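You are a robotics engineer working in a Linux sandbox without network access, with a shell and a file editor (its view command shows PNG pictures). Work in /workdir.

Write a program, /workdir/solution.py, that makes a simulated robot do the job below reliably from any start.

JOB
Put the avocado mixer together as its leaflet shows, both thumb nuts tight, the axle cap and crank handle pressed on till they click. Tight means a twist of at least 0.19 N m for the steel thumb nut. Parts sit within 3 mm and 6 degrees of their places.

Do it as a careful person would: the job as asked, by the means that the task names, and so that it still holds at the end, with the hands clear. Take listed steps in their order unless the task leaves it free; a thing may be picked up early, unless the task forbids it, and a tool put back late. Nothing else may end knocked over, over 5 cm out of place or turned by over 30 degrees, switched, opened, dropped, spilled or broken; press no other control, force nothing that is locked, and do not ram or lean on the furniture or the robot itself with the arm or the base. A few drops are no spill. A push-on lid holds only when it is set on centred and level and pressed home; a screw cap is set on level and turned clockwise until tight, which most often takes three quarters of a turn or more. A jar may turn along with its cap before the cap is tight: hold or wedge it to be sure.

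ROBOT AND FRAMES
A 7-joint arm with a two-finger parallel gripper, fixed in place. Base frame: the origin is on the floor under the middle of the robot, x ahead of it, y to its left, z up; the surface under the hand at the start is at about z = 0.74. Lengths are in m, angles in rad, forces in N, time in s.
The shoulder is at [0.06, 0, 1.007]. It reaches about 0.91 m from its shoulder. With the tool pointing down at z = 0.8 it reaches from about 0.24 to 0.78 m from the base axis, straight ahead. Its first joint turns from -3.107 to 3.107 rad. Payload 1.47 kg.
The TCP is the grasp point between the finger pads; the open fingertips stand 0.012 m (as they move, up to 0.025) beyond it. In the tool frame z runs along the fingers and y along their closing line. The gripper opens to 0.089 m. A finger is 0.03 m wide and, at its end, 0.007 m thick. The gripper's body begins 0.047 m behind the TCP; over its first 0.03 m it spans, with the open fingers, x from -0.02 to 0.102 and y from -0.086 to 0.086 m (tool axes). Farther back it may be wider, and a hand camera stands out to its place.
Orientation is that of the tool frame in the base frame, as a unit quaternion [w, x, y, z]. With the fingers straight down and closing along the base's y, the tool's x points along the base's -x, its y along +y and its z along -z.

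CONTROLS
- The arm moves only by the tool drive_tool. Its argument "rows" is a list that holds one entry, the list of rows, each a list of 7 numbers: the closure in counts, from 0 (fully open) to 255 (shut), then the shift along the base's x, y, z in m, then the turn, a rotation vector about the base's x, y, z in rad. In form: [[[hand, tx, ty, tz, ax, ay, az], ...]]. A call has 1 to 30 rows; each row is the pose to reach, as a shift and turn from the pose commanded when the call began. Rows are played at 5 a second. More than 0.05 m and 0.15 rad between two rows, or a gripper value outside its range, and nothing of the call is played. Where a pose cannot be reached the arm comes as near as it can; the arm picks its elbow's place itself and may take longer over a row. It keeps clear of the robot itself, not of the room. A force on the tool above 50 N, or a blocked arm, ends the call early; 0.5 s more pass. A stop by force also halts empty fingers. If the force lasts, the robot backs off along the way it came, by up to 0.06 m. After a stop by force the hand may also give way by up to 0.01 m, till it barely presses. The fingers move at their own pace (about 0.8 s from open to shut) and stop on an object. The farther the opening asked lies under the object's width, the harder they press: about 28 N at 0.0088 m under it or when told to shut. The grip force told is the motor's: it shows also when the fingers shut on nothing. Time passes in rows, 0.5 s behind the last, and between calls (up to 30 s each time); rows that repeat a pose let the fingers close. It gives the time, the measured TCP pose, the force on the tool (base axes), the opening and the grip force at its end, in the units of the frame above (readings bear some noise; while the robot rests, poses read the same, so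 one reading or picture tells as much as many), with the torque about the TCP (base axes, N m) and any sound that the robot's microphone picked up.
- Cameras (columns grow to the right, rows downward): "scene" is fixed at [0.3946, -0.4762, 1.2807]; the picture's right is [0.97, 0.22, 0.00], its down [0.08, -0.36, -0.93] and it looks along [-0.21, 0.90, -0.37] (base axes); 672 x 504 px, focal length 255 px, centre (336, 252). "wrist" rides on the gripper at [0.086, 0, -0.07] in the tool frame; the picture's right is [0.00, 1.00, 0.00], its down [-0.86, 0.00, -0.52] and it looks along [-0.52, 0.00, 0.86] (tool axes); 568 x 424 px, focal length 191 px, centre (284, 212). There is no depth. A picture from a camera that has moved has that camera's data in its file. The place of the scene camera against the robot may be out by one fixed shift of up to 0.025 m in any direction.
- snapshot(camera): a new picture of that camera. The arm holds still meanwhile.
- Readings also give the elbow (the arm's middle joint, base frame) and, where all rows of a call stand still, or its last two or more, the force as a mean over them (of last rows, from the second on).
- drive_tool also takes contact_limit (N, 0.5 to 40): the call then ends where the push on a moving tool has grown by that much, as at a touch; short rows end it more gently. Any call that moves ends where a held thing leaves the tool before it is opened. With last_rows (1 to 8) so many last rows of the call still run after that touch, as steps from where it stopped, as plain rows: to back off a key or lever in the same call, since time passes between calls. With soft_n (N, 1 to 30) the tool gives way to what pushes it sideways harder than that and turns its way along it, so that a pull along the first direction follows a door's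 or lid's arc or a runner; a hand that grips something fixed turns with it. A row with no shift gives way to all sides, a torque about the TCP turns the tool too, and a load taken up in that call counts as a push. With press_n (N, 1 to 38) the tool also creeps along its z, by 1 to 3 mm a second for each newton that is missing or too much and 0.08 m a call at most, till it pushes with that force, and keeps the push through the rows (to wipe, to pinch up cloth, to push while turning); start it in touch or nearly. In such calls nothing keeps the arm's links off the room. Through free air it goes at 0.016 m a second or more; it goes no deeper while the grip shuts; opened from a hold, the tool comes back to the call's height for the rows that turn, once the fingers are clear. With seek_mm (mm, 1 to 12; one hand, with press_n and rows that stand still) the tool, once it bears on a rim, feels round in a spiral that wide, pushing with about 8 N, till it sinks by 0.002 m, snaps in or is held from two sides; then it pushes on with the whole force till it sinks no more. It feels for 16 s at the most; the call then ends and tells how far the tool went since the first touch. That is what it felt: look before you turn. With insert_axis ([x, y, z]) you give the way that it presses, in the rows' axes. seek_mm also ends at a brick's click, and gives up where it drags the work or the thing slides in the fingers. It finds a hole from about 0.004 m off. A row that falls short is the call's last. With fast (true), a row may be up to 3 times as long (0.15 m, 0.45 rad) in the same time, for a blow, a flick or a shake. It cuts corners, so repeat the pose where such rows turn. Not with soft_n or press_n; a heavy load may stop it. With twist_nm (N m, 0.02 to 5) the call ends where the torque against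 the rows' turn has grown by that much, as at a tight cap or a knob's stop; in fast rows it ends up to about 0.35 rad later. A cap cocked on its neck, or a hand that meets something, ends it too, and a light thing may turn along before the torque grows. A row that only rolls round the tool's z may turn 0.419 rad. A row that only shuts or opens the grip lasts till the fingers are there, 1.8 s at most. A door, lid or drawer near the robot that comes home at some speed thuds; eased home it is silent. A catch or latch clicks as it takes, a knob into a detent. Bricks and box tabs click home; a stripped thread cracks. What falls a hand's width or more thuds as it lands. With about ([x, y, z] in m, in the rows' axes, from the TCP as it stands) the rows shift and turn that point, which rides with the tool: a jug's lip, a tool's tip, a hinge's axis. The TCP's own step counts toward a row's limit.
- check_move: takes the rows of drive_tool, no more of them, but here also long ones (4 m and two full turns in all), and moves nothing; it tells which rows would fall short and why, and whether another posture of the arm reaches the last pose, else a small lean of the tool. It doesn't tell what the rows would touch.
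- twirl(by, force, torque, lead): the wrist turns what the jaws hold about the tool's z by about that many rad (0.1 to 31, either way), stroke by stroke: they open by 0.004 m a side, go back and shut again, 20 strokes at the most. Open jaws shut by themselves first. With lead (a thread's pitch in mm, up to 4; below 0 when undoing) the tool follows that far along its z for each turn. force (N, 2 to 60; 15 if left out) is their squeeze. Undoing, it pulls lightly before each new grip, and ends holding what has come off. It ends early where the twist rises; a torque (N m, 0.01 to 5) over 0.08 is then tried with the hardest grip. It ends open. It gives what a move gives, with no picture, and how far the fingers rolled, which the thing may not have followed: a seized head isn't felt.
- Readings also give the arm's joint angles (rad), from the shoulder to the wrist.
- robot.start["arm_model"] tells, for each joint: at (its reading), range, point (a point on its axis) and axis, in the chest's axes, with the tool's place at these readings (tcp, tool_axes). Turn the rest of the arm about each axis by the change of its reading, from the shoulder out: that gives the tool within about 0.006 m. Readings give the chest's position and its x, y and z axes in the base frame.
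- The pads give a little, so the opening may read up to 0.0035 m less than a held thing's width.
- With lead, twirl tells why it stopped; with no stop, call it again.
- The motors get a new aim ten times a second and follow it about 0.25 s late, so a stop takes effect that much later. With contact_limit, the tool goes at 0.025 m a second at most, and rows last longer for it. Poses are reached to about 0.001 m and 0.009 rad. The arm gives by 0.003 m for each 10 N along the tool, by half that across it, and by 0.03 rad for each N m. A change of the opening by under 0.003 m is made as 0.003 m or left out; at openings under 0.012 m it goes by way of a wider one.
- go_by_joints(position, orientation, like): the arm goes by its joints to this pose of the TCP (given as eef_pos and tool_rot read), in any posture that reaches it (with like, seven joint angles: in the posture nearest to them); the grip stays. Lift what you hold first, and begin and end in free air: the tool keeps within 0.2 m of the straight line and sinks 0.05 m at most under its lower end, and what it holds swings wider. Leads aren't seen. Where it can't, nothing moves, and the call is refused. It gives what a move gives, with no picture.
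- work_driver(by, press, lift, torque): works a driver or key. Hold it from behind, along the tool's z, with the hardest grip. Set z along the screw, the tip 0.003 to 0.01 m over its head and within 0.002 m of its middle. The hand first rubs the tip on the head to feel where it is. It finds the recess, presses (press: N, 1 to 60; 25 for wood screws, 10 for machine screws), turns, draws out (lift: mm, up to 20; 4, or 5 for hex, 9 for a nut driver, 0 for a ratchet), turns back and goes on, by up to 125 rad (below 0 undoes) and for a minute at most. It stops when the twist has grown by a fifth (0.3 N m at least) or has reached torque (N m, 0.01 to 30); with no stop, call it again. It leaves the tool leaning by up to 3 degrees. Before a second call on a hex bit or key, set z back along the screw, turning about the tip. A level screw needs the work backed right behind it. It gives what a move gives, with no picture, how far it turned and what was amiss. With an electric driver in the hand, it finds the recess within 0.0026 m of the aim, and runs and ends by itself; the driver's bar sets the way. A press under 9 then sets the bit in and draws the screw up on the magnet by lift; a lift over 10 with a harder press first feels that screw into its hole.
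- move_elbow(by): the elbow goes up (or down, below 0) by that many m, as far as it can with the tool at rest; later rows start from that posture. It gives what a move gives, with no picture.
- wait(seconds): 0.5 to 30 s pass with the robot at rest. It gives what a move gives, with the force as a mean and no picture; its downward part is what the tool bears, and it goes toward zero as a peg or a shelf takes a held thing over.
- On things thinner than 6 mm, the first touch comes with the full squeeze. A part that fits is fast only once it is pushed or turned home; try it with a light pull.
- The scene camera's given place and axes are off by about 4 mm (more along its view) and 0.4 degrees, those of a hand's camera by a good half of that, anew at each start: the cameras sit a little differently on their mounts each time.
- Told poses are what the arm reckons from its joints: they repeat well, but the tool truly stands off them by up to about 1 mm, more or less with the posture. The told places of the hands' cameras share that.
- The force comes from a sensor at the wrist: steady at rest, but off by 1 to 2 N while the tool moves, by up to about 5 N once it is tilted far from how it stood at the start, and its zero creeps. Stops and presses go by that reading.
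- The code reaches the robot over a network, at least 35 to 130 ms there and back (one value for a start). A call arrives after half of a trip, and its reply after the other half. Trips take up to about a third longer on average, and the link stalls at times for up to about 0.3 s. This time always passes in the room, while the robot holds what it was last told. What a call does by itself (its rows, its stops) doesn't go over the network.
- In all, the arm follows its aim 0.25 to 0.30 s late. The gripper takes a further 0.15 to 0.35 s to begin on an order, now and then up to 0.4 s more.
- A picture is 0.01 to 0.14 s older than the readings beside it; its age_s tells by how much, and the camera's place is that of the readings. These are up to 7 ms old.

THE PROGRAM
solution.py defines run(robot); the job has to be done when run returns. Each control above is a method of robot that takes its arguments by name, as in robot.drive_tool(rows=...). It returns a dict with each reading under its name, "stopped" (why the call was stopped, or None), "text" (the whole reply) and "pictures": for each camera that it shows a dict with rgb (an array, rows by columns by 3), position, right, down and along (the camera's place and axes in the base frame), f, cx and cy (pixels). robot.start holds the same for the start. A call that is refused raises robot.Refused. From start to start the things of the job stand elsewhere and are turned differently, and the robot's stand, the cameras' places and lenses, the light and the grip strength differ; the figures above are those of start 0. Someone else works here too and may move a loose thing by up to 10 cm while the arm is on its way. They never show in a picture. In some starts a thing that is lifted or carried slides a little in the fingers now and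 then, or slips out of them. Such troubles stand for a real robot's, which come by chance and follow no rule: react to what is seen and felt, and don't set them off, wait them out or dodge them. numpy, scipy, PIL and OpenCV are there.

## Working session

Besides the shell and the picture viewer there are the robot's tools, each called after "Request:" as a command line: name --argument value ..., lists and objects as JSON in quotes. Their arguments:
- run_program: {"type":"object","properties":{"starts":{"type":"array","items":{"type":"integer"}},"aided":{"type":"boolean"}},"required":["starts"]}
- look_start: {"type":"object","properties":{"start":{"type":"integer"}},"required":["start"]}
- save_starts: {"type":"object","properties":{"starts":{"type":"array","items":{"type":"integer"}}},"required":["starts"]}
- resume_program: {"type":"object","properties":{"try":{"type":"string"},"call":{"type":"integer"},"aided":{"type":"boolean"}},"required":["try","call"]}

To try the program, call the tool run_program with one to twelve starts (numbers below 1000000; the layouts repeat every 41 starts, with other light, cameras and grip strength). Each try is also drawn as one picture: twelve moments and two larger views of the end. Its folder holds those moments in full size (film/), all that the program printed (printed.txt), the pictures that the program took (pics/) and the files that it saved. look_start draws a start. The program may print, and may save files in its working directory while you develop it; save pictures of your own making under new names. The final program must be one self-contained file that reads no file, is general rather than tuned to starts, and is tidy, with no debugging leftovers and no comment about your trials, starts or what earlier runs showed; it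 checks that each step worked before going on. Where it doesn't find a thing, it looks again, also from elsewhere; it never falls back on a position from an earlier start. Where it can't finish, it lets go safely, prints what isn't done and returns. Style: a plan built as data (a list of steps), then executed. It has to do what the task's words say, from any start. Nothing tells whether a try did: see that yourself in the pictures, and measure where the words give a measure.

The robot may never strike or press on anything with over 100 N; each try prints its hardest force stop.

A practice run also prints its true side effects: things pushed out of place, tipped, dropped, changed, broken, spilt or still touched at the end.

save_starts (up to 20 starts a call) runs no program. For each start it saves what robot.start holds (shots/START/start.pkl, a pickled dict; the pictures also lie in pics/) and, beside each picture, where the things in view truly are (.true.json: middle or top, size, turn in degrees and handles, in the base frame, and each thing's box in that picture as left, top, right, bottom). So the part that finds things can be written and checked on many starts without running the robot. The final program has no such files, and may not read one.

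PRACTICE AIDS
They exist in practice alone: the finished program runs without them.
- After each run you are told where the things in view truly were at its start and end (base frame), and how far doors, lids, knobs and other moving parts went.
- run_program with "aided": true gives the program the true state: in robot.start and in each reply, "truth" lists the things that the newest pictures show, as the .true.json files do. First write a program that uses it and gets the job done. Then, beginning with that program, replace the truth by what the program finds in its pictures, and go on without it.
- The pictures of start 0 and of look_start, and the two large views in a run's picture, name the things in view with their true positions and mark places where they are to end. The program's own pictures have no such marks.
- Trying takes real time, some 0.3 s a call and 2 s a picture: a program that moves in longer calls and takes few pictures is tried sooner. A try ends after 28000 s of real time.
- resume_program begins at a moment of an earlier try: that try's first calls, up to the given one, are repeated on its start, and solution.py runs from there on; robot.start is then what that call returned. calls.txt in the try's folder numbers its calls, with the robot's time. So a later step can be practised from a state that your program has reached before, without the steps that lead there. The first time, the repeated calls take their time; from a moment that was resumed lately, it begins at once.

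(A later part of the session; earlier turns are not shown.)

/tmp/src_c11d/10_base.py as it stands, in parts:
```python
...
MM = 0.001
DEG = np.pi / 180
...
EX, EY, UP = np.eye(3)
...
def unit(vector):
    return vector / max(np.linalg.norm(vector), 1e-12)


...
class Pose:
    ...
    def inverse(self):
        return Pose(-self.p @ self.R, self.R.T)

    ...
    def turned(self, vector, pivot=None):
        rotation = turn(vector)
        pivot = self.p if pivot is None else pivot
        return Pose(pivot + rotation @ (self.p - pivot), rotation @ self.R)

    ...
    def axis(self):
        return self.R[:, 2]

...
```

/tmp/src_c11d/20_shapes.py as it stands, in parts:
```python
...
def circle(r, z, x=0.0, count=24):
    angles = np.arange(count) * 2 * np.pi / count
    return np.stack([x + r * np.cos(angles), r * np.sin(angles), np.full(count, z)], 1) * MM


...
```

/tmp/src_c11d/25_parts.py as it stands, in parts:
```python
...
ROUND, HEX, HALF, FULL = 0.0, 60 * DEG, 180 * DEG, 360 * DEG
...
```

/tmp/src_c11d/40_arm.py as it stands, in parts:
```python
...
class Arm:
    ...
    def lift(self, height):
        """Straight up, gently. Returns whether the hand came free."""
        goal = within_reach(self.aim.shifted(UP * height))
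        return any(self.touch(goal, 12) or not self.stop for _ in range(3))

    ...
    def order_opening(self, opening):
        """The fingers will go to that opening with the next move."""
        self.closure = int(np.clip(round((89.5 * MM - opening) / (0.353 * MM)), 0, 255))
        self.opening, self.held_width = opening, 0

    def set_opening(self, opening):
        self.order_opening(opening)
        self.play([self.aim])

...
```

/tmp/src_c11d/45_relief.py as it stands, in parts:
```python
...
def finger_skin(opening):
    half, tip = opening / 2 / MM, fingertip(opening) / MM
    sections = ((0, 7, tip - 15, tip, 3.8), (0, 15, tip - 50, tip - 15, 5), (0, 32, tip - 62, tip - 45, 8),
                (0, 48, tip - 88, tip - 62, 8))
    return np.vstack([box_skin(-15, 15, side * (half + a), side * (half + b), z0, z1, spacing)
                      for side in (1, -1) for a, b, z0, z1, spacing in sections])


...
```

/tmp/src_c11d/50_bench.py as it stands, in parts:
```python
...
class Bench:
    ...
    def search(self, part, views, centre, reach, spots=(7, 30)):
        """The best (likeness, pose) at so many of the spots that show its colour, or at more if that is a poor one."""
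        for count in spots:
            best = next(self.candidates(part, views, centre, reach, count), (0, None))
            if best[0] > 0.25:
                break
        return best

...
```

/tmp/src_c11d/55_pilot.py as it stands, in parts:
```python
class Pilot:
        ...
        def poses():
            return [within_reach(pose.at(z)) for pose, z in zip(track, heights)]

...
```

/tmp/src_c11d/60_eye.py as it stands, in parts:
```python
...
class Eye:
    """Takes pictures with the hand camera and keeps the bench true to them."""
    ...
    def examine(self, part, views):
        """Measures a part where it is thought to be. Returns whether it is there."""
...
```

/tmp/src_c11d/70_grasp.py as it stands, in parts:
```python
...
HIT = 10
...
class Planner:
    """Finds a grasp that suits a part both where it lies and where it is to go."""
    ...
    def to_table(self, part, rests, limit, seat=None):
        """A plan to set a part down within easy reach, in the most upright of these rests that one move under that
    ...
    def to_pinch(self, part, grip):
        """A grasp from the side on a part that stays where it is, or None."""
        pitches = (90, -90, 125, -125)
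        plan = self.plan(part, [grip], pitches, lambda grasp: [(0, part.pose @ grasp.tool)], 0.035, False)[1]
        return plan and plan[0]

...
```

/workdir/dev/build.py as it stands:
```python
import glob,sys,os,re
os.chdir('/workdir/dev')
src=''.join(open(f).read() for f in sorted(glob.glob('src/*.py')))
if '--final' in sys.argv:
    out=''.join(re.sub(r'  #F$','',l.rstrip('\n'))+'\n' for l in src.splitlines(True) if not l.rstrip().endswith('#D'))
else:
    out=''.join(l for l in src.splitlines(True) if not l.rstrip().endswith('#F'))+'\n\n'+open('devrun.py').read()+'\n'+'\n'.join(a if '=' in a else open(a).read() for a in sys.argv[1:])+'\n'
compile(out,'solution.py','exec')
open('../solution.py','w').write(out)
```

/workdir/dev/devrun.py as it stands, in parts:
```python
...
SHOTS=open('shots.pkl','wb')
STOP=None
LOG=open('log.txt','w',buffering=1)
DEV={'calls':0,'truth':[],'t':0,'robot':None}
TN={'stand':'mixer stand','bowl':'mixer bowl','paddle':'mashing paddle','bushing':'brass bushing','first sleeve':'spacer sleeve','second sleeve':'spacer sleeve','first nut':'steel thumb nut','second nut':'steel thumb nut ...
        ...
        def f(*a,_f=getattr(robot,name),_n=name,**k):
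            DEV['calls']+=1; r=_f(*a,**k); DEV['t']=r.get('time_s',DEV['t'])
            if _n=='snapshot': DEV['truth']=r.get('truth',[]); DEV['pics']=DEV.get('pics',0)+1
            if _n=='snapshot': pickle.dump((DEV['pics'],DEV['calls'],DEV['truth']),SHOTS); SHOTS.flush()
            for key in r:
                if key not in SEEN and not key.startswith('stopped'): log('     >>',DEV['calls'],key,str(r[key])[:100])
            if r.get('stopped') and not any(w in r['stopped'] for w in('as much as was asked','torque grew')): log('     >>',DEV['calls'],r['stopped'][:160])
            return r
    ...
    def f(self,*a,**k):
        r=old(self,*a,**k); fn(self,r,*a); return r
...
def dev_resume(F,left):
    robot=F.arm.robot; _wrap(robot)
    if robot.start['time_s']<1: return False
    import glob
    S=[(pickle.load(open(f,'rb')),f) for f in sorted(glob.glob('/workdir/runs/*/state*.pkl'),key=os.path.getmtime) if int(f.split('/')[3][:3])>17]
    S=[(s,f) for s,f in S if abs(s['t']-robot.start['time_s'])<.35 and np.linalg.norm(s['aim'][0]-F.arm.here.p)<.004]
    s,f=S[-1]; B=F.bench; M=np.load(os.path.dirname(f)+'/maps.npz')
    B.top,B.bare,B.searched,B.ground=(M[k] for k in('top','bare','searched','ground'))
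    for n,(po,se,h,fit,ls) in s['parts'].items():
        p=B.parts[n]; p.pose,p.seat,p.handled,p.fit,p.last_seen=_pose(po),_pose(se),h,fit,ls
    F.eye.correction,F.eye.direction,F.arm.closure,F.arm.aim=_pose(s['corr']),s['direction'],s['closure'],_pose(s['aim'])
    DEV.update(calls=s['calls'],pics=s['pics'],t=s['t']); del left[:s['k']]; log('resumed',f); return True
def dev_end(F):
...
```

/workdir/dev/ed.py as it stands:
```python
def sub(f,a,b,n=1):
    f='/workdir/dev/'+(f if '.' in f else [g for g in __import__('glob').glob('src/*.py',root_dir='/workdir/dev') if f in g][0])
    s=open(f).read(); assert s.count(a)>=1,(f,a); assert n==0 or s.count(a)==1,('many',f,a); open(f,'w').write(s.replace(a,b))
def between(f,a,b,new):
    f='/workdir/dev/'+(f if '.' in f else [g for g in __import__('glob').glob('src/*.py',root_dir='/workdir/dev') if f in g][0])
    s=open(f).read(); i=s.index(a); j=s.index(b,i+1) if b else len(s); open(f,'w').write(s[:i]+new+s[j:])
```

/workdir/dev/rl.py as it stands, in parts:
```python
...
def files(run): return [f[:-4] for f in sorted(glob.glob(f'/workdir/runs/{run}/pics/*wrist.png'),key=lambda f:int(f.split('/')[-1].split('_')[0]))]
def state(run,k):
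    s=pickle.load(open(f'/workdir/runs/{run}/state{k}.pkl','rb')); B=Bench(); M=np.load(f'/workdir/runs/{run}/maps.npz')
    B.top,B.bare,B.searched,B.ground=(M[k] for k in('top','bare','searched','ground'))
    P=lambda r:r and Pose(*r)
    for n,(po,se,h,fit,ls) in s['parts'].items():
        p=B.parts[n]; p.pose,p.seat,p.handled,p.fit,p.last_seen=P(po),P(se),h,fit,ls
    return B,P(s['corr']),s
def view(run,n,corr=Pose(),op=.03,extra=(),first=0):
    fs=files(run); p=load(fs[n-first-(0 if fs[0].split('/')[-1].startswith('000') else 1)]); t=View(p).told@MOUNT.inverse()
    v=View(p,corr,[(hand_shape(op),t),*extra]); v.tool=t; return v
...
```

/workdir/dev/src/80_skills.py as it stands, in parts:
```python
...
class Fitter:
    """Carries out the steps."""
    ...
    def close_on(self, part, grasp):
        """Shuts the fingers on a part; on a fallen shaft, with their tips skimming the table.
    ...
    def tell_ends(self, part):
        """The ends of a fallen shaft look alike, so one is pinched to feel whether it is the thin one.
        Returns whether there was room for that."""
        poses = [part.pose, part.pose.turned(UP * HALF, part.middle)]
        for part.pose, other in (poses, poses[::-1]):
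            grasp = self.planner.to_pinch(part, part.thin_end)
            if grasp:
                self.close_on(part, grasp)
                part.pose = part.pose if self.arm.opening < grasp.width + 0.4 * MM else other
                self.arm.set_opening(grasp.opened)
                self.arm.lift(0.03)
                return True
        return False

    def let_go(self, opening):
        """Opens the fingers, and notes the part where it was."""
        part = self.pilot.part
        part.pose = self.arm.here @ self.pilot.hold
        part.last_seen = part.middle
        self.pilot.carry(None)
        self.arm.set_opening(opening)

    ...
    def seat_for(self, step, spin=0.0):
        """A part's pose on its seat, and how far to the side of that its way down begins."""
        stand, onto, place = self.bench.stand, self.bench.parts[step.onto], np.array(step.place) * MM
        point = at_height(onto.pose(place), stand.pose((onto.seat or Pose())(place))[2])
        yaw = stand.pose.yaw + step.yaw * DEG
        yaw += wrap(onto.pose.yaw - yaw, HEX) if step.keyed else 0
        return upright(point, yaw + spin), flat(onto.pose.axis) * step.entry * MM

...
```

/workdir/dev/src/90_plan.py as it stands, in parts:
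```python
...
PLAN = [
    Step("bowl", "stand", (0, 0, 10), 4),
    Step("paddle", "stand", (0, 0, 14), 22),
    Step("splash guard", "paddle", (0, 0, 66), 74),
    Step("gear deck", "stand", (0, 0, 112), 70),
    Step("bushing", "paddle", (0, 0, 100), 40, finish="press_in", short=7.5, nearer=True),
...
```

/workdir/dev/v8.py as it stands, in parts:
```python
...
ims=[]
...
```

```bash
cd /workdir/dev; cat src/70_grasp.py src/55_pilot.py
```

```text
# ---------------------------------------------------------------- choosing grasps

PAD = 15
HIT = 10
MILD = (0, 8, -8, 16, -16, 24, -24)
STEEP = MILD + (34, -34, 45, -45, 55, -55)
ANY_PITCH = STEEP + tuple(sign * pitch for pitch in (40, 50, 70, 90, 110, 125, 135, 145, 180) for sign in (1, -1))
MOST_LEAN = 58 * DEG


@dataclass
class Grasp:
    """A tool pose in a part's frame, and the middle of the contact there.
    Grasps of one kind differ only in their direction."""
    grip: Grip
    tool: Pose
    contact: np.ndarray
    kind: tuple

    @property
    def width(self):
        return self.grip.width * MM

    @property
    def opened(self):
        return min(self.width + 12 * MM, FULL_OPENING)

    @property
    def eased(self):
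        return max(self.width + 7 * MM, 14 * MM)


def cheapest(options, surcharge, enough):
    """Of (cost, option) pairs, the (total, result) with the least total. surcharge gives an option's
    further cost and its result; it is called for the cheap ones first, until enough of them were possible."""
    best, possible = (np.inf, None), 0
    for cost, option in sorted(options, key=lambda entry: entry[0]):
        if cost >= best[0] or possible >= enough:
            break
        extra, result = surcharge(option)
        possible += extra < np.inf
        if cost + extra < best[0]:
            best = cost + extra, result
    return best


def pad_places(grip, pitch):
    """Ways to lay the pads on a grip's line at that pitch: (cost, z at which the line meets the pads' end,
    place along that end, z of the contact's middle, how much deeper the pads go for a sure hold)."""
    low, high = grip.span
    way = np.sign(np.cos(pitch))
    drift = way * np.sin(pitch)
    for depth, along in itertools.product((0, 1.5, 4, 8, -4), (0, 7, -7, 11, -11, 13, -13)):
        first, last = max(0, -depth), min((PAD - np.sign(drift) * along) / max(abs(drift), 1e-9), high - low - depth)
        middle = (first + last) / 2
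        aside = abs(along + drift * middle)
        by_corner = aside > 11.5
        if last - first >= 4 and aside < 13.2 and (depth >= 0 or not grip.wall):
            z = low + depth if way > 0 else high - depth
            cost = 5 / (last - first) - 5 / (high - low) + (aside / PAD) ** 2 + 0.03 * abs(depth) + 3 * by_corner
            yield cost, z, along, z + way * middle, max(0, 2 - middle * abs(np.cos(pitch)))


def grasps(part, grips, pitches):
    """(cost, grasp) for the ways to take a part with the fingers closing about level."""
    for grip, pitch in itertools.product(grips, np.array(pitches) * DEG):
        frame, places = Pose(R=lying(*grip.frame)), list(pad_places(grip, pitch))
        up = (part.pose @ frame).R[2]
        level = bearing(up) + 90 * DEG if grip.closings == ALL_ROUND and np.hypot(*up[:2]) > 0.05 else 0
        for closing in np.array(grip.closings) * DEG + level:
            tool = pointing_down(np.zeros(3), closing + 90 * DEG, pitch)
            tool = tool.turned(grip.wall * DEG * unit(np.cross(UP, [*grip.at, 0])))
            skew = abs(tool.R[:, 1] @ up)
            if skew < np.sin(32 * DEG) and tool.axis @ up < -np.cos(MOST_LEAN):
                for cost, z, along, middle, deeper in places:
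                    tip = np.array([along * MM, 0, fingertip(grip.width * MM) - deeper * MM])
                    pose = frame @ tool.shifted(np.array([*grip.at, z]) * MM - tool.R @ tip)
                    kind = tuple(np.round(pose.inverse()([UP, -UP]).ravel(), 4))
                    cost += min(abs(pitch) / (12 * DEG), 3) + 2 * (tool.axis @ up + 1) + grip.doubt
                    cost += 0 if grip.wall else 10 * skew + abs(grip.at[0]) / 20
                    yield cost, Grasp(grip, pose, frame(np.array([*grip.at, middle]) * MM), kind)


def fingers_pass(part, grasp):
    """Whether the fingers get straight down to a grasp without meeting the part itself."""
    if grasp.grip.wall:
        return True
    fingers = grasp.tool(finger_skin(grasp.opened))
    points = np.vstack([grasp.tool(finger_skin(grasp.width + 4 * MM))]
                       + [fingers + part.pose.R[2] * h * MM for h in (5, 11, 18, 26, 35)])
    points = points[np.linalg.norm(points - part.shape.middle, axis=1) < part.shape.size + 2 * MM]
    return not len(points) or part.shape.distance(points).min() > 0.9 * MM


def awkwardness(tool, skin, relief, lift):
    """What speaks against a tool pose from which the hand has to rise by lift; infinite if it is ruled out."""
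    if not (reachable(tool) and reachable(tool.shifted(UP * lift))):
        return np.inf
    crowding = relief.crowding(np.vstack([tool(skin), forearm_skin(tool)]) - UP * MM)
    strain = float(ramp(stretch(tool.shifted(UP * lift)), ARM_REACH - 0.02, ARM_REACH)
                   + 2 * ramp(standoff(tool), 0.24, ARM_NEAR) + 2 * ramp(abs(wrist_turn(tool)), 2.0, WRIST_RANGE))
    return crowding + strain + 0.1 * abs(wrist_turn(tool)) if crowding < HIT else np.inf


class Planner:
    """Finds a grasp that suits a part both where it lies and where it is to go."""

    def __init__(self, bench):
        self.bench = bench

    def plan(self, part, grips, pitches, places, lift, any_turn):
        """The cost and the best (grasp, tool pose at the destination), or None.
        places(grasp) lists (cost, tool pose) there; any_turn: the part's turn about its axis there doesn't matter."""
        relief, known = self.bench.relief(part), {}

        def surcharge(grasp):
            tool = part.pose @ grasp.tool
            if not reachable(tool) or (any_turn and known.get(grasp.kind, (0,))[0] == np.inf):
                return np.inf, None
            cost = awkwardness(tool, hand_skin(grasp.width, grasp.opened), relief, 0.035)
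            if cost == np.inf or not fingers_pass(part, grasp):
                return np.inf, None
            cost += sum(3 for failed in part.failed if tool.angle_to(failed) < 25 * DEG)
            if not (any_turn and grasp.kind in known):
                skin = hand_skin(grasp.width, grasp.eased)
                known[grasp.kind] = cheapest(places(grasp),
                                             lambda there: (awkwardness(there, skin, relief, lift), there), 30)
            return cost + known[grasp.kind][0], (grasp, known[grasp.kind][1])

        best = cheapest(grasps(part, grips, pitches), surcharge, 60)
        log("   plan", part.name, len(pitches), "%.1f" % best[0], *(["pitch %.0f" % (np.arctan2(best[1][0].tool.R[2, 0], -best[1][0].tool.R[2, 2]) / DEG), best[1][0].grip.width, (best[1][0].contact / MM).round(1), "roll %.0f %.0f" % (wrist_turn(part.pose @ best[1][0].tool) / DEG, wrist_turn(best[1][1]) / DEG)] if best[1] else []))  #D
        return best

    def to_seat(self, part, seat, entry, pitches):
        """A plan to bring a part straight down on its seat, turned any way that its symmetry allows;
        a fallen shaft, any way at all."""
        relief, skin = self.bench.relief(part), seat(part.bulk.skin)
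        inward = -heading(azimuth(seat.p))
        lift = max(entry, *(relief.depth(relief.exact, skin + inward * gap) for gap in (0.02, 0.04, 0.06))) + 10 * MM
        period = 0 if part.home and part.pose.tilt > 25 * DEG else part.period
        seats = [seat @ upright(np.zeros(3), yaw) for yaw in np.arange(0, FULL - 0.01, period or 15 * DEG)]

        def places(grasp):
            return [(0, turned @ grasp.tool) for turned in seats]

        return self.plan(part, part.grips, pitches, places, lift, not period)[1]

    def free_spots(self, part, near):
        """Bare spots within easy reach, in various turns, on which a part can be set down: (cost, further cost
        of taking it up again aslant if it lies with its top along the spot's x, pose of the spot)."""
        room, places, relief = self.bench.room(part), WORLD.places(), self.bench.relief(part)
        corners = part.bulk.corners - part.bulk.middle
        spare = room - (corners[:, 1] if is_bar(part) else np.hypot(*corners[:, :2].T)).max()
        reach = np.linalg.norm((places - SHOULDER)[..., :2], axis=-1)
        cost = 3 * np.linalg.norm(places - flat(near), axis=-1) + 2 * ramp(spare, 0.06, 0.005)
        cost += 2 * ramp(reach, 0.6, 0.68)
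        cost += 3 * self.bench.behind_stand(places)
        cost[(spare < 5 * MM) | (reach < 0.36) | (reach > 0.68)] = np.inf
        aslant, skin, spots = pointing_down((0.02, 0, 0.03), HALF, 54 * DEG), hand_skin(40 * MM), []
        while len(spots) < 7 * 12 and cost.min() < np.inf:
            cell = np.unravel_index(np.argmin(cost), cost.shape)
            for yaw in np.arange(12) * 30 * DEG:
                spot = upright(at_height(places[cell], TABLE), yaw)
                if not is_bar(part) or WORLD.read(room, spot(part.bulk.skin)).min() > 8 * MM:
                    spots.append((float(cost[cell]), min(awkwardness(spot @ aslant, skin, relief, 0.035), 20), spot))
            cost[WORLD.around(places[cell], 0.06)] = np.inf
        return spots

    @staticmethod
    def rests_on(part, grasp, spots, rest):
        """(cost, tool pose) for setting a grasped part on these spots in that way of lying. If need be it is let go
        from a little height, or so little aslant that it rights itself."""
        turns = [turn(grasp.tool.R[:, 1] * sign * rest[1] * DEG) for sign in (1, -1)]
        if part.period > HEX or any(grasp.grip.frame):
            turns = [lying(*rest)]
        pose = Pose(R=min(turns, key=lambda rotation: rotation[2] @ grasp.tool.axis))
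        standing = pose.tilt < 25 * DEG
        ways, places = [(0, pose.turned(UP * (0 if standing else -bearing(pose.axis))))], []
        if standing and part.period <= HEX:
            lean = turn_vector(turn_between(pose.R @ grasp.tool.axis, -UP))
            ways.append((2, pose.turned(lean * min(1, part.shape.tipping / 2 / (np.linalg.norm(lean) + 1e-9)))))
        for doubt, pose in ways:
            tool = pose.shifted(-at_height(pose(part.shape.middle), pose(part.shape.corners)[:, 2].min())) @ grasp.tool
            drop = max(0, 1.5 * MM - tool(hand_skin(grasp.width, grasp.opened))[:, 2].min())
            if drop < (7 if standing else 13) * MM and tool.axis[2] < -np.cos(MOST_LEAN) and abs(tool.R[2, 1]) < 0.35:
                places += [(cost + doubt + 0.5 * drop / MM + (0 if standing else again), spot @ tool.shifted(UP * drop))
                           for cost, again, spot in spots]
        return places

    def to_table(self, part, rests, limit, seat=None):
        """A plan to set a part down within easy reach, in the most upright of these rests that one move under that
        cost can give it, and so turned that the wrist need not roll far between there and the seat."""
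        spots, options = self.free_spots(part, part.middle), []

        def askew(pose):
            roll = wrap(pose.yaw - azimuth(pose.p) - seat.yaw + azimuth(seat.p)) if seat and part.period == FULL else 0
            return 6 * float(ramp(abs(roll), 90 * DEG, HALF))

        def places(grasp):
            return [(cost + askew(tool @ grasp.tool.inverse()), tool)
                    for cost, tool in self.rests_on(part, grasp, spots, rest)]

        for rest in sorted(rests, key=lambda angles: np.hypot(*angles)):
            options.append(self.plan(part, [*part.grips, *part.spare], ANY_PITCH, places, 0.04, part.period <= HEX))
            if options[-1][0] < limit:
                break
        return min(options, key=lambda option: option[0])[1]

    def out_of_hand(self, part, grasp, near):
        """A tool pose in which the part in the fingers can be set down, or None."""
        relief, skin, spots = self.bench.relief(), hand_skin(grasp.width, grasp.opened), self.free_spots(part, near)
        places = [(cost + np.hypot(*rest) / 20, tool)
                  for rest in part.rests for cost, tool in self.rests_on(part, grasp, spots, rest)]
        return cheapest(places, lambda tool: (awkwardness(tool, skin, relief, 0.04), tool), 30)[1]

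    def to_pinch(self, part, grip):
        """A grasp from the side on a part that stays where it is, or None."""
        pitches = (90, -90, 125, -125)
        plan = self.plan(part, [grip], pitches, lambda grasp: [(0, part.pose @ grasp.tool)], 0.035, False)[1]
        return plan and plan[0]

    def to_press(self, point, opening):
        """A tool pose with the fingertips on a point, or None."""
        relief, skin, options = self.bench.relief(), hand_skin(opening), []
        for roll, pitch in itertools.product(range(-120, 121, 15), (0, 10, 20, 30)):
            tool = pointing_down(np.zeros(3), azimuth(point) + roll * DEG, pitch * DEG)
            options.append((pitch / 4, tool.shifted(point - tool((-PAD * MM if pitch else 0, 0, fingertip(opening))))))
        return cheapest(options, lambda tool: (awkwardness(tool.shifted(UP * 3 * MM), skin, relief, 0.03), tool), 40)[1]

    def to_screw(self, nut):
        """The first tool pose and the angle of the longest clockwise stroke that there is room for, or None."""
        relief, grip, strokes = self.bench.relief(nut), nut.grips[0], []
        skin, seat = hand_skin(grip.width * MM, (grip.width + 7) * MM), self.bench.stand.pose(nut.seat.p)
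        for pitch in (0, 10, 20, 28, 36):
            tool = pointing_down(np.zeros(3), 0, pitch * DEG)
            tool = tool.shifted(UP * 4.5 * MM - tool((-min(pitch / 2.5, 11) * MM, 0, fingertip(grip.width * MM))))
            tool = tool.shifted(UP * (4.5 * MM - tool(finger_skin(grip.width * MM))[:, 2].min()))
            tools = [upright(seat, azimuth(seat) + roll * DEG) @ tool for roll in range(130, -131, -5)]
            free = [reachable(pose.shifted(UP * 0.02)) and relief.depth(relief.near, pose(skin)) < 0 for pose in tools]
            for clear, run in itertools.groupby(range(len(tools)), free.__getitem__):
                run = list(run)
                if clear and len(run) > 6:
                    worth = min(len(run), 16) - pitch / 4 + len(run) / 100
                    strokes.append((worth, tools[run[0]], (len(run) - 1) * 5 * DEG))
        return max(strokes, key=lambda stroke: stroke[0])[1:] if strokes else None


# ---------------------------------------------------------------- bringing the stand within reach

EASY_REACH = 0.64
TRAIL = 0.21
PULL = 0.015


def post_of(pose, side):
    return pose(side * POST * MM * EX)


def overreach(pose):
    """How far the posts stand beyond easy reach; the farther one counts most."""
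    return float(np.sort([max(0, radius(post_of(pose, side)) - EASY_REACH) for side in (1, -1)]) @ (0.4, 1))


def trailed(pose, side, shift):
    """The stand's pose after a short pull at one of its posts, which it follows like a trailer."""
    axis = unit(TRAIL * side * pose.R[:, 0] + shift)
    return upright(post_of(pose, side) + shift - POST * MM * axis, bearing(side * axis))


def plan_pulls(bench):
    """The (side, direction) of the pulls that bring both posts as near as the room on the table allows.
    With the bowl on it, the stand leaves room for the hand beside the bars."""
    start, room = bench.stand.pose, bench.room(bench.stand, *bench.fitted())
    outline = along_ring(bench.stand.shape.blocks[0].low, 8 * MM)[0]
    lack = np.maximum(7 * MM - room + distance_to(room > 0), 0)
    if bench.fitted():
        bars = [(part.shape, part.pose) for part in bench.known() if is_bar(part) and not part.seat]
        lack = np.maximum(lack, 30 * MM - distance_to(covered(bars)))

    def crowding(pose):
        return WORLD.read(lack, pose(outline)).sum()

    beam = [(overreach(start), 0, start, [])]
    best = (overreach(start) - 8 * MM, [])
    for _ in range(20):
        grown = {}
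        for (_, effort, pose, moves), side, angle in itertools.product(beam, (1, -1), np.arange(12) * 30 * DEG):
            new = trailed(pose, side, PULL * heading(angle))
            if radius(post_of(pose, side)) < 0.79 and crowding(new) <= max(crowding(pose), 5 * MM):
                same = moves and moves[-1][0] == side and abs(wrap(moves[-1][1] - angle)) < 40 * DEG
                spent = effort + (0.7 if same else 3.5) * MM
                entry = (overreach(new) + spent, spent, new, moves + [(side, angle)])
                key = (*np.round(new.p[:2] / 0.009), round(new.yaw / (4 * DEG)))
                grown[key] = min(grown.get(key, entry), entry, key=lambda option: option[0])
        beam = sorted(grown.values(), key=lambda option: option[0])[:50]
        if beam and beam[0][0] < best[0]:
            best = beam[0][0], beam[0][3]
    return best[1]


def pulling_pose(bench, side, shift):
    """A tool pose that holds a post for a pull, with the pads across the pull where the reach allows; or None."""
    post, relief, skin = post_of(bench.stand.pose, side), bench.relief(), hand_skin(30 * MM)
    options = []
    for roll, pitch in itertools.product(range(-105, 106, 15), (0, 10, 20, 30, 38)):
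        tool = pointing_down(np.zeros(3), azimuth(post) + roll * DEG, pitch * DEG)
        tool = tool.shifted(post + UP * 0.13 - tool((-pitch / 3.5 * MM, 0, fingertip(8 * MM))))
        options.append((pitch / 15 + 2 * abs(heading(azimuth(post) + roll * DEG) @ unit(shift)), tool))
    options = [(cost, tool) for cost, tool in options if reachable(tool.shifted(shift + UP * 0.065))]
    return cheapest(options, lambda tool: (awkwardness(tool, skin, relief, 0.065), tool), 40)[1]


class Pilot:
    """Takes the hand, and the part in it, over all that stands on the table."""

    def __init__(self, arm, bench):
        self.arm, self.bench = arm, bench
        self.part = self.grasp = self.hold = self.source = None

    def carry(self, part, grasp=None, hold=None):
        """Notes the part in the fingers, or None, with its grasp and its pose in the tool frame."""
        self.part, self.grasp, self.hold, self.source = part, grasp, hold, part and part.pose
        self.arm.held_width = self.arm.opening if part else 0

    def loaded(self, skin):
        return np.vstack([skin, self.hold(self.part.bulk.skin)]) if self.part else skin

    def route(self, goal):
        """The way round to a clear height over the goal, rising no higher and no sooner than the things between ask."""
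        start, relief, skin = self.arm.aim, self.bench.relief(), self.loaded(hand_skin(self.arm.opening))
        track = [start, *arc(start, goal)]
        heights = np.array([pose.p[2] for pose in track])
        if self.part:
            heights[1:-1] = heights.min()
        elif np.linalg.norm(flat(goal.p - start.p)) > 0.15:
            heights = heights.clip(TABLE + 0.2)

        def poses():
            return [within_reach(pose.at(z)) for pose, z in zip(track, heights)]

        for _ in range(2):
            clear = [pose.p[2] + relief.depth(relief.wide, np.vstack([pose(skin), forearm_skin(pose)])) + 12 * MM
                     for pose in poses()]
            heights = np.max([heights, clear, clear[:1] + clear[:-1], clear[1:] + clear[-1:]], 0).clip(None, CEILING)
            heights = np.minimum(np.maximum.accumulate(heights), np.maximum.accumulate(heights[::-1])[::-1])
        return climb(start, heights[0]) + poses()[1:]

    def go_over(self, goal, down=False):
        """Goes to a clear height over the goal, or down to it."""
        def travel():
            way = self.route(goal)
            self.arm.move(*way, *([goal] + climb(goal, way[-1].p[2]))[-2::-1] * down)

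        try:
            travel()
        except OutOfReach:
            log("   NOTE posture", np.round(self.arm.reply["joint angles"], 1))  #D
            self.arm.reset_posture()
            travel()
        self.arm.raise_elbow()

    def descend(self, goal, force):
        """Comes down on the goal until the push grows by that force. Returns whether it got there."""
        return self.arm.touch(goal, force, climb(goal, self.arm.aim.p[2])[::-1])
```

```bash
cd /workdir/dev; sed -n 26,94p src/25_parts.py; cat > q14.py <<'E'
from rl import *
run='048_start103'; B,c,s=state(run,6); part=B.parts['crank axle']; part.handled=True
eye=Eye.__new__(Eye); eye.bench=B
for pp,op in (((68,69),0.0),((71,72),.02)):
    views=[view(run,n,c,op) for n in pp]
    sc,part.pose=B.search(part,views,np.array([.589,.241,.76]),.03)
    print('search',sc,part.pose(np.array([[0,0,0],[0,0,.091]])).round(4),part.pose.tilt/DEG)
    print(eye.examine(part,views),part.pose(np.array([[0,0,0],[0,0,.091]])).round(4),part.pose.tilt/DEG, B.stand.pose.inverse()(part.pose(np.array([[0,0,0],[0,0,.091]]))).round(4))
    P=Planner(B); F=Fitter.__new__(Fitter); F.bench=B
    seat=F.seat_for(PLAN[6])[0]
    pl=P.to_table(part,part.rests[:1],HIT,seat)
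    if pl:
        g=pl[0]; t=part.pose@g.tool; print(t.p.round(4),t.R.round(2),part.pose(g.contact).round(4),'tips',t(finger_skin(g.width))[:,2].min())
E
python q14.py; sed -n 243,248p ../runs/048_start103/calls.txt | cut -c1-250
```

```text
    doubt: float = 0


@dataclass(eq=False)
class Part:
    """A thing on the table.

    period: the turn after which it looks the same.
    grips: how it is held for fitting; spare: other grips, to set it upright; thin_end: the one that tells its ends.
    rests: the (roll, pitch) in deg at which it can lie; unless it comes in a holder, it is picked up from the first.
    levels: the heights besides the table's at which it can lie, before it has been handled.
    bulk: the room that it takes, where that is more than its shape shows.
    home: the holder in which it comes, and its place there.
    seat: its place on the stand, once it is there; fast: it was felt to click or to get tight there.
    fit: how well its edges agreed with the pictures when it was last measured.
    doubted: a spot at which a last look did not show it; absent: spots where it was looked for in vain.
    failed: tool poses in which it was grasped in vain."""
    name: str
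    colour: str
    shape: Shape
    period: float
    grips: tuple = ()
    rests: tuple = ((0, 0),)
    spare: tuple = ()
    levels: tuple = (10,)
    bulk: Shape = None
    home: tuple = None
    thin_end: Grip = None
    pose: Pose = None
    seat: Pose = None
    handled: bool = False
    fast: bool = False
    fit: float = 0.0
    last_seen: np.ndarray = None
    doubted: np.ndarray = None
    absent: list = field(default_factory=list)
    failed: list = field(default_factory=list)

    def __post_init__(self):
        self.bulk = self.bulk or self.shape

    @property
    def middle(self):
        return self.pose(self.shape.middle)

    @property
    def top(self):
        return self.pose(self.shape.peak)

    @property
    def ledges(self):
        """The heights above the table at which it may lie now: once handled, it may have fallen on anything."""
        return TABLE + np.array(LEDGES if self.handled else self.levels) * MM

    def note_miss(self, tool):
        """Notes a grasp that failed. After two at one spot, what shows there is taken for something else."""
        self.failed.append(tool)
        if sum(np.linalg.norm(failed.p - tool.p) < 0.06 for failed in self.failed) % 2 == 0:
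            self.absent, self.pose = [*self.absent, self.middle], None


def stand_shape():
    posts = [lathe((7, 14.4), (7, 112), (4, 112), (4, 180), (2.8, 182), x=x, weight=0.5) for x in (-POST, POST)]
    return Shape(box(-115.3, 115.3, -59.5, 59.5, 0, 14.4) + posts[0] + posts[1], [circle(39.3, 14.4)], 3)


def bar_shape(half_width, height, holes):
    return Shape(box(-114, 114, -half_width, half_width, 0, height), [circle(r, height, x) for x, r in holes], 2)

search 0.3503752334477347 [[0.5911 0.1983 0.7447]
 [0.5858 0.284  0.7748]] 70.6569383359428
   search crank axle 0.35
True [[0.5912 0.1985 0.7443]
 [0.5862 0.2836 0.7763]] 69.47450338566053 [[0.1586 0.0037 0.0043]
 [0.0744 0.0172 0.0363]]
   plan crank axle 31 5.2 pitch -90 9.5 [ 0.  0. 20.] roll -108 83
[0.5906 0.21   0.7735] [[ 0.06 -1.   -0.02]
 [-0.93 -0.06  0.35]
 [-0.35 -0.   -0.94]] [0.5901 0.2172 0.7514] tips 0.7445779409635068
search 0.3425740416563736 [[0.5913 0.1983 0.744 ]
 [0.5859 0.2837 0.775 ]] 70.10175703250084
   search crank axle 0.35
True [[0.5913 0.1987 0.7434]
 [0.5861 0.2834 0.7764]] 68.76246112554476 [[0.1584 0.0038 0.0034]
 [0.0746 0.0171 0.0364]]
   plan crank axle 31 5.3 pitch -90 9.5 [ 0.  0. 20.] roll -108 83
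[0.5906 0.2098 0.7727] [[ 0.06 -1.   -0.02]
 [-0.93 -0.06  0.36]
 [-0.36 -0.   -0.93]] [0.5902 0.2173 0.7507] tips 0.7437463126901842
243 464.1 s drive_tool
244 464.2 s snapshot
245 470.9 s drive_tool
246 472.8 s drive_tool
247 474.7 s drive_tool
248 476.1 s drive_tool
```

```bash
cd /workdir/dev; cat > q14.py <<'E'
from rl import *
run='048_start103'; B,c,s=state(run,6); part=B.parts['crank axle']; part.handled=True
eye=Eye.__new__(Eye); eye.bench=B
views=[view(run,n,c,0) for n in (68,69)]
sc,part.pose=B.search(part,views,np.array([.589,.241,.76]),.03); eye.examine(part,views)
fs=[f for f in files(run) if not f.split('/')[-1].startswith('000')]; ims=[]
for n in (68,69,70,73,76,103):
    v=view(run,n,c,0); im=cv2.imread(fs[n-1]+'.png'); K=5
    q=v.pose.inverse()(part.pose(np.array([[0,0,0],[0,0,.091]]))); px=q[:,:2]/q[:,2:]*v.f+v.centre
    m=px.mean(0).astype(int); x0,y0=np.clip(m-45,0,[568-90,424-90]); cr=cv2.resize(im[y0:y0+90,x0:x0+90],None,fx=4,fy=4,interpolation=cv2.INTER_CUBIC)
    for p,col in zip(px,((0,0,255),(255,0,255))): cv2.circle(cr,((p-[x0,y0]+.5)*4).astype(int).tolist(),4,col,1)
    ims.append(cr); print(n,v.pose.p.round(3),fs[n-1][-12:])
cv2.imwrite('/tmp/a.png',np.vstack([np.hstack(ims[:3]),np.hstack(ims[3:])]))
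E
python q14.py
```

```text
   search crank axle 0.35
68 [0.574 0.164 1.03 ] cs/277_wrist
69 [0.655 0.202 1.03 ] cs/279_wrist
70 [0.589 0.115 1.008] cs/282_wrist
73 [0.54  0.257 1.049] cs/294_wrist
76 [0.542 0.259 1.049] cs/303_wrist
103 [0.598 0.116 0.996] cs/377_wrist
```

View /tmp/a.png

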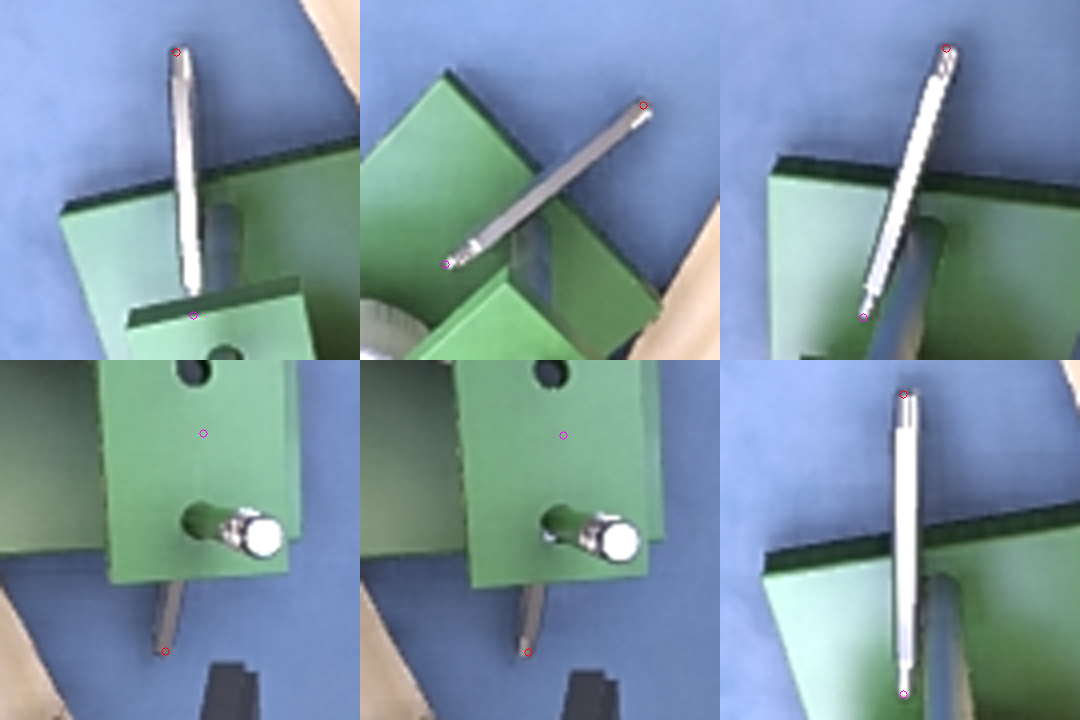

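```bash
cd /workdir/dev; cat > q15.py <<'E'
from rl import *
run='048_start103'; B,c,s=state(run,6); part=B.parts['crank axle']; part.handled=True
eye=Eye.__new__(Eye); eye.bench=B
views=[view(run,n,c,0) for n in (68,69)]
sc,part.pose=B.search(part,views,np.array([.589,.241,.76]),.03); eye.examine(part,views)
true=part.pose; P=Planner(B); F=Fitter.__new__(Fitter); F.bench=B; seat=F.seat_for(PLAN[6])[0]
for name,pose in (('true',true),('yawflip',true.turned(UP*HALF,part.middle))):
    part.pose=pose; print(name,pose(np.array([[0,0,0],[0,0,.091]])).round(4).tolist())
    P.to_pinch(part,part.thin_end)
    pl=P.to_table(part,part.rests[:1],HIT,seat)
    if pl:
        g=pl[0]; t=part.pose@g.tool; print(t.p.round(4),t.axis.round(2),part.pose(g.contact).round(4),'tips',t(finger_skin(g.width))[:,2].min())
E
python q15.py
```

```text
   search crank axle 0.35
true [[0.5912, 0.1985, 0.7443], [0.5862, 0.2836, 0.7763]]
   plan crank axle 4 inf
   plan crank axle 31 5.2 pitch -90 9.5 [ 0.  0. 20.] roll -108 83
[0.5906 0.21   0.7735] [-0.02  0.35 -0.94] [0.5901 0.2172 0.7514] tips 0.7445779409635068
yawflip [[0.5862, 0.2836, 0.7443], [0.5912, 0.1985, 0.7763]]
   plan crank axle 4 inf
   plan crank axle 31 11.2 pitch 55 8.66 [ 0.  0. 74.] roll -99 -105
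[0.5834 0.2129 0.7914] [ 0.26  0.28 -0.92] [0.5903 0.2144 0.7703] tips 0.761327508022531
```

```bash
cd /workdir/dev; cat src/40_arm.py; sed -n 156,180p ../runs/048_start106/log.txt | cut -c1-120
```

```text
# ---------------------------------------------------------------- the arm

class Trouble(Exception):
    """Something did not go as planned; the step may be tried again."""


class OutOfReach(Trouble):
    """The arm could not follow a move in the posture that it is in."""


FULL_OPENING = 88.8 * MM
UPPER_ARM, FOREARM = 0.298, 0.351
ARM_NEAR, ARM_REACH = 0.16, 0.64
WRIST_RANGE = 2.7
SWEEP = 116 * DEG
MASTS, MAST_GAP = np.array([[-0.12, 0.16, 0], [-0.12, -0.16, 0]]), 0.215
CEILING = 1.15
DOWN_STIFFNESS, SIDE_STIFFNESS = 2400, 6700


def fingertip(opening):
    """How far the fingertips stand beyond the TCP."""
    return np.sqrt(0.054 ** 2 - (opening / 2 - 0.009) ** 2) - 0.0286


def hand_shape(opening):
    """The fingers and the gripper's body in the tool frame."""
    half, tip = opening / 2 / MM, fingertip(opening) / MM
    blocks = box(-28, 28, -53, 53, -155, -47)
    for side in (1, -1):
        for thickness, z0, z1 in ((7, tip - 15, tip), (15, tip - 50, tip - 15), (46, tip - 85, tip - 42)):
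            blocks += box(-15.5, 15.5, *sorted((side * half, side * (half + thickness))), z0, z1)
    return Shape(blocks, spacing=6)


def lean_of(tool):
    """The rotation that leans a tool from straight down, and its yaw before that."""
    lean = turn_between(-UP, tool.axis)
    return lean, bearing(lean.T @ tool.R[:, 0])


def wrist_turn(tool):
    return wrap(lean_of(tool)[1] - azimuth(tool.p))


def wrist_centre(tool):
    return tool.p - 0.247 * tool.axis - 0.076 * lean_of(tool)[0] @ heading(azimuth(tool.p))


def stretch(tool):
    return np.linalg.norm(wrist_centre(tool) - SHOULDER)


def standoff(tool):
    """How far the wrist stands out from the robot's body."""
    return (wrist_centre(tool) - SHOULDER) @ heading(azimuth(tool.p))


def oversweep(tool):
    """By what angle the wrist is swung too far round, to where the camera's mast may stand in the arm's way."""
    angle = azimuth(wrist_centre(tool))
    return angle - np.clip(angle, -SWEEP, SWEEP)


def forearm(wrist):
    """The direction from the wrist to the elbow, with the elbow up."""
    span, back = min(np.linalg.norm(wrist - SHOULDER), UPPER_ARM + FOREARM), unit(SHOULDER - wrist)
    bend = np.arccos(np.clip((span ** 2 + FOREARM ** 2 - UPPER_ARM ** 2) / (2 * span * FOREARM), -1, 1))
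    return turn(unit(np.cross(back, UP)) * bend) @ back


def wrist_suits(tool):
    """Whether the wrist stays well bent, so that it can't flip over, and the last joint within its range."""
    ahead, roll = -forearm(wrist_centre(tool)) @ tool.R, wrist_turn(tool)
    swing = wrap(bearing(ahead) - roll)
    return ahead[2] < np.cos(20 * DEG) and abs(swing) < 75 * DEG and max(abs(roll), abs(roll + swing)) < WRIST_RANGE


def off_masts(tool):
    """The shift that takes the wrist far enough from where the camera's mast may stand."""
    away = min((flat(wrist_centre(tool) - mast) for mast in MASTS), key=np.linalg.norm)
    return unit(away) * max(0, MAST_GAP - np.linalg.norm(away))


def clear_of_masts(tool):
    return not oversweep(tool) and not off_masts(tool).any()


def reachable(tool):
    """Whether the arm can work in that pose: neither too far out nor too near the robot's body."""
    return stretch(tool) < ARM_REACH and standoff(tool) > ARM_NEAR and clear_of_masts(tool) and wrist_suits(tool)


def line(start, goal, step=0.045, swing=0.14):
    count = int(max(1, np.ceil(np.linalg.norm(goal.p - start.p) / step), np.ceil(start.angle_to(goal) / swing)))
    return [start.towards(goal, (i + 1) / count) for i in range(count)]


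def through(poses, *limits):
    """Rows on straight lines from the first pose through the others."""
    return [row for a, b in zip(poses, poses[1:]) for row in line(a, b, *limits)]


def arc(start, goal):
    """Poses round the shoulder that keep the last joint within its range."""
    def polar(tool):
        return np.r_[azimuth(tool.p), radius(tool.p), tool.p[2], wrist_turn(tool),
                     turn_vector(lean_of(tool)[0]) @ turn(UP * azimuth(tool.p))]

    a, b = polar(start), polar(goal)
    change = np.abs(b - a)
    count = int(max(1, np.ceil(np.linalg.norm(change[:3] * (max(a[1], b[1]), 1, 1)) / 0.044),
                    np.ceil((change[0] + change[3] + 1.5 * np.linalg.norm(change[4:])) / 0.14)))
    poses = []
    for az, r, z, roll, *lean in np.linspace(a, b, count + 1)[1:]:
        level = pointing_down(at_height(SHOULDER + r * heading(az), z), az + roll)
        poses.append(level.turned(turn(UP * az) @ lean))
    return poses


def within_reach(tool):
    """The pose, swung back, pushed out or drawn in as far as the reach asks."""
    tool = tool.turned(-UP * oversweep(tool), SHOULDER)
    tool = tool.shifted(off_masts(tool))
    outward = heading(azimuth(tool.p))
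    tool = tool.shifted(max(0, ARM_NEAR - standoff(tool)) * outward)
    while stretch(tool) > ARM_REACH and radius(tool.p) > 0.3:
        tool = tool.shifted(-0.004 * outward)
    return tool


def climb(tool, height):
    """Poses straight up to that height, as far as the reach allows."""
    count = int(np.ceil(max(0, height - tool.p[2]) / 0.035))
    return [within_reach(tool.at(z)) for z in np.linspace(tool.p[2], height, count + 1)[1:]]


class Arm:
    """Drives the tool to absolute poses and keeps track of the pose last commanded."""

    def __init__(self, robot):
        self.robot = robot
        self.closure = self.settled = self.held_width = 0
        self.clicked = False
        self.read(robot.start)
        self.aim = self.here

    def read(self, reply):
        w, x, y, z = reply["tool_rot"]
        self.reply, self.stop = reply, str(reply.get("stopped") or "")
        self.here = Pose(reply["eef_pos"], Rotation.from_quat([x, y, z, w]).as_matrix())
        self.opening = reply["gripper_width"]
        self.force = np.array(reply.get("mean force", reply["wrist_force"]))
        self.torque = np.array(reply["ft_torque"])
        self.clicked |= any(sound in str(reply.get("heard")) for sound in ("snap", "click"))
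        return reply

    def play(self, poses, **options):
        """Plays poses as rows. Returns whether all of them were reached."""
        for first in range(0, len(poses), 30):
            chunk, start = poses[first:first + 30], self.aim
            rows = [[self.closure, *map(float, pose.p - start.p), *map(float, turn_vector(pose.R @ start.R.T))]
                    for pose in chunk]
            reply = self.read(self.robot.drive_tool(rows=[rows], **options))
            self.aim = chunk[-1]
            ended = bool(self.stop or "short by" in reply["text"] or "press_n" in options)
            if ended:
                self.aim = self.stopped_at([start, *chunk]) if "row's line" in self.stop else self.here
                self.settled = 0
            self.check_grip()
            if ended:
                return False
        return True

    def check_grip(self):
        if self.held_width and "left the tool" in self.stop:
            self.opening = self.robot.wait(seconds=1.0)["gripper_width"]
        if self.opening < self.held_width - 2.5 * MM:
            self.held_width = 0
            raise Trouble("it slipped out of the fingers")

    def stopped_at(self, path):
        nearest = []
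        for a, b in zip(path, path[1:]):
            way = np.r_[b.p - a.p, 0.05 * turn_vector(b.R @ a.R.T)]
            gone = np.r_[self.here.p - a.p, 0.05 * turn_vector(self.here.R @ a.R.T)]
            share = np.clip(gone @ way / max(way @ way, 1e-12), 0, 1)
            nearest.append((np.linalg.norm(gone - share * way), a.towards(b, share)))
        return min(nearest, key=lambda entry: entry[0])[1]

    def follow(self, poses):
        """A move through free air. Its end tells more of the commanded pose, which is in doubt after a stop."""
        if not self.play(poses):
            if self.stop:
                raise Trouble(f"the arm was {self.stop}")
            if np.linalg.norm(self.here.p - poses[-1].p) > 4 * MM or self.here.angle_to(poses[-1]) > 0.05:
                raise OutOfReach("the arm did not get there")
        self.settled += 1
        slack = np.linalg.norm(self.here.p - self.aim.p) > 2 * MM or self.here.angle_to(self.aim) > 0.015
        self.aim = self.aim.towards(self.here, 0.7 if slack else max(0.12, 1 / (self.settled + 1)))

    def move(self, *poses):
        self.follow(through([self.aim, *poses]))

    def touch(self, goal, force, via=()):
        """Goes towards the goal until the push grows by that force. Returns whether it got there."""
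        return self.play(through([self.aim, *via, goal], 5 * MM, 0.05), contact_limit=force)

    def lift(self, height):
        """Straight up, gently. Returns whether the hand came free."""
        goal = within_reach(self.aim.shifted(UP * height))
        return any(self.touch(goal, 12) or not self.stop for _ in range(3))

    def push(self, force, zero):
        """One step towards pressing down with that force and none to the side."""
        load = self.force - zero
        step = 0.8 * flat(load) / SIDE_STIFFNESS - UP * (force - load[2]) / DOWN_STIFFNESS
        self.play([self.aim.shifted(step / 2)] + [self.aim.shifted(step)] * 4)

    def order_opening(self, opening):
        """The fingers will go to that opening with the next move."""
        self.closure = int(np.clip(round((89.5 * MM - opening) / (0.353 * MM)), 0, 255))
        self.opening, self.held_width = opening, 0

    def set_opening(self, opening):
        self.order_opening(opening)
        self.play([self.aim])

    def rest(self, seconds=0.5):
        self.read(self.robot.wait(seconds=seconds))
        return self.force

    def unwind(self, angle):
        """Rolls the hand away from the end of the last joint's range."""
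        last = self.reply["joint angles"][6]
        if abs(last) > 2:
            self.play(line(self.aim, self.aim.turned(-self.aim.axis * np.sign(last) * angle)))

    def reset_posture(self):
        """Rises high over the table and takes the usual posture there."""
        for _ in range(6):
            if self.play(through([self.aim, *climb(self.aim, CEILING)])):
                outward = float(np.clip(azimuth(self.aim.p), -90 * DEG, 90 * DEG))
                goal = pointing_down(at_height(SHOULDER + 0.42 * heading(outward), CEILING), outward)
                quaternion = np.roll(Rotation.from_matrix(goal.R).as_quat(), 1)
                self.read(self.robot.go_by_joints(position=goal.p.tolist(), orientation=quaternion.tolist(),
                                                  like=[outward, -0.3, 0, 1.8, 0, 1.6, 0]))
                self.aim, self.settled = self.here, 0
                return self.check_grip()
            self.unwind(0.3)

    def raise_elbow(self):
        if abs(self.reply["joint angles"][2]) > 0.5:
            try:
                self.read(self.robot.move_elbow(by=0.2))
            except self.robot.Refused:
                pass
   gap 4.5 [0.2 0.3] [-0.3 -0.2 -0.5] 
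   press 14 gap 4.2 [-1.8 -1.4  6.8] 
   press 14 gap 4.0 [-2.1 -1.2 10.2] 
   press 21 gap 2.6 [-2.3 -2.5 13.7] 
   press 21 gap 2.4 [-4.1 -4.1 17.9] 
   press 28 gap -0.3 [-4.4 -4.  19.4] 
     >> 342 stops so far 1, the hardest at 50 N
     >> 342 stopped in row 4: the force on the tool passed its limit at 50 N (the readings are from after the stop); the
   press 28 gap -0.4 [-4.6 -3.8 22.9] 
     >> 343 stops so far 1, the hardest at 50 N
   press 28 gap -0.4 [0.4 0.8 4.4] 
     >> 344 stops so far 1, the hardest at 50 N
   press 28 gap -0.6 [-5.4 -4.8 17. ] 
     >> 345 stops so far 1, the hardest at 50 N
   press 28 gap -0.7 [-5.1 -4.5 22.5] 
     >> 346 stops so far 1, the hardest at 50 N
   press 28 gap -0.7 [-6.1 -5.4 25.2] 
     >> 347 stops so far 1, the hardest at 50 N
     >> 348 stops so far 1, the hardest at 50 N
     >> 349 stops so far 1, the hardest at 50 N
     >> 351 stops so far 1, the hardest at 50 N
   stand jump 0.3 fit 0.54
   seated? 0.70 0.70 [0.6 0.1 1.4] [0.5 0.1 1.6] tilt 1.0
   seat c352 p74  stand 
== 5 short axle call 352 t=664 cpu=68
```

```bash
cd /workdir/dev; cat > e_tmp.py <<'E'
from ed import *
between('skills','        poses = [part.pose, part.pose.turned(UP * HALF, part.middle)]','    def let_go','''        poses = [part.pose, part.pose.turned(unit(UP - part.pose.axis[2] * part.pose.axis) * HALF, part.middle)]
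        for part.pose, other in (poses, poses[::-1]):
            grasp = self.planner.to_pinch(part, part.thin_end)
            if grasp:
                self.close_on(part, grasp)
                part.pose = part.pose if self.arm.opening < grasp.width + 0.4 * MM else other
                self.arm.set_opening(grasp.opened)
                self.arm.lift(0.03)
                return True
        part.pose = poses[0]
        return False

''')
sub('devrun.py',"    S=[(s,f) for s,f in S if abs(","    S=[(s,f) for s,f in S if f.endswith(LOST[0])] if LOST else [(s,f) for s,f in S if abs(")
sub('devrun.py',"STOP=None\n","STOP=None\nLOST=None\n")
sub('devrun.py',"    DEV.update(calls=s['calls']","""    if LOST:
        p=B.parts[PLAN[s['k']].part]; p.pose,p.handled,p.last_seen=None,True,np.array(LOST[1]); F.arm.aim=F.arm.here; F.arm.order_opening(F.arm.opening)
    DEV.update(calls=s['calls']""")
E
python e_tmp.py; python build.py 'LOST=("048_start103/state6.pkl",(.6,.23,.9))' STOP=8; sed -n 225,232p ../runs/048_start103/calls.txt; cp -r src /tmp/src_c12a
```

```text
225 414.6 s drive_tool
226 416.4 s drive_tool
227 419.1 s drive_tool
228 420.8 s wait
229 422.2 s drive_tool
230 426.7 s drive_tool
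231 426.8 s snapshot
232 429.0 s drive_tool
```

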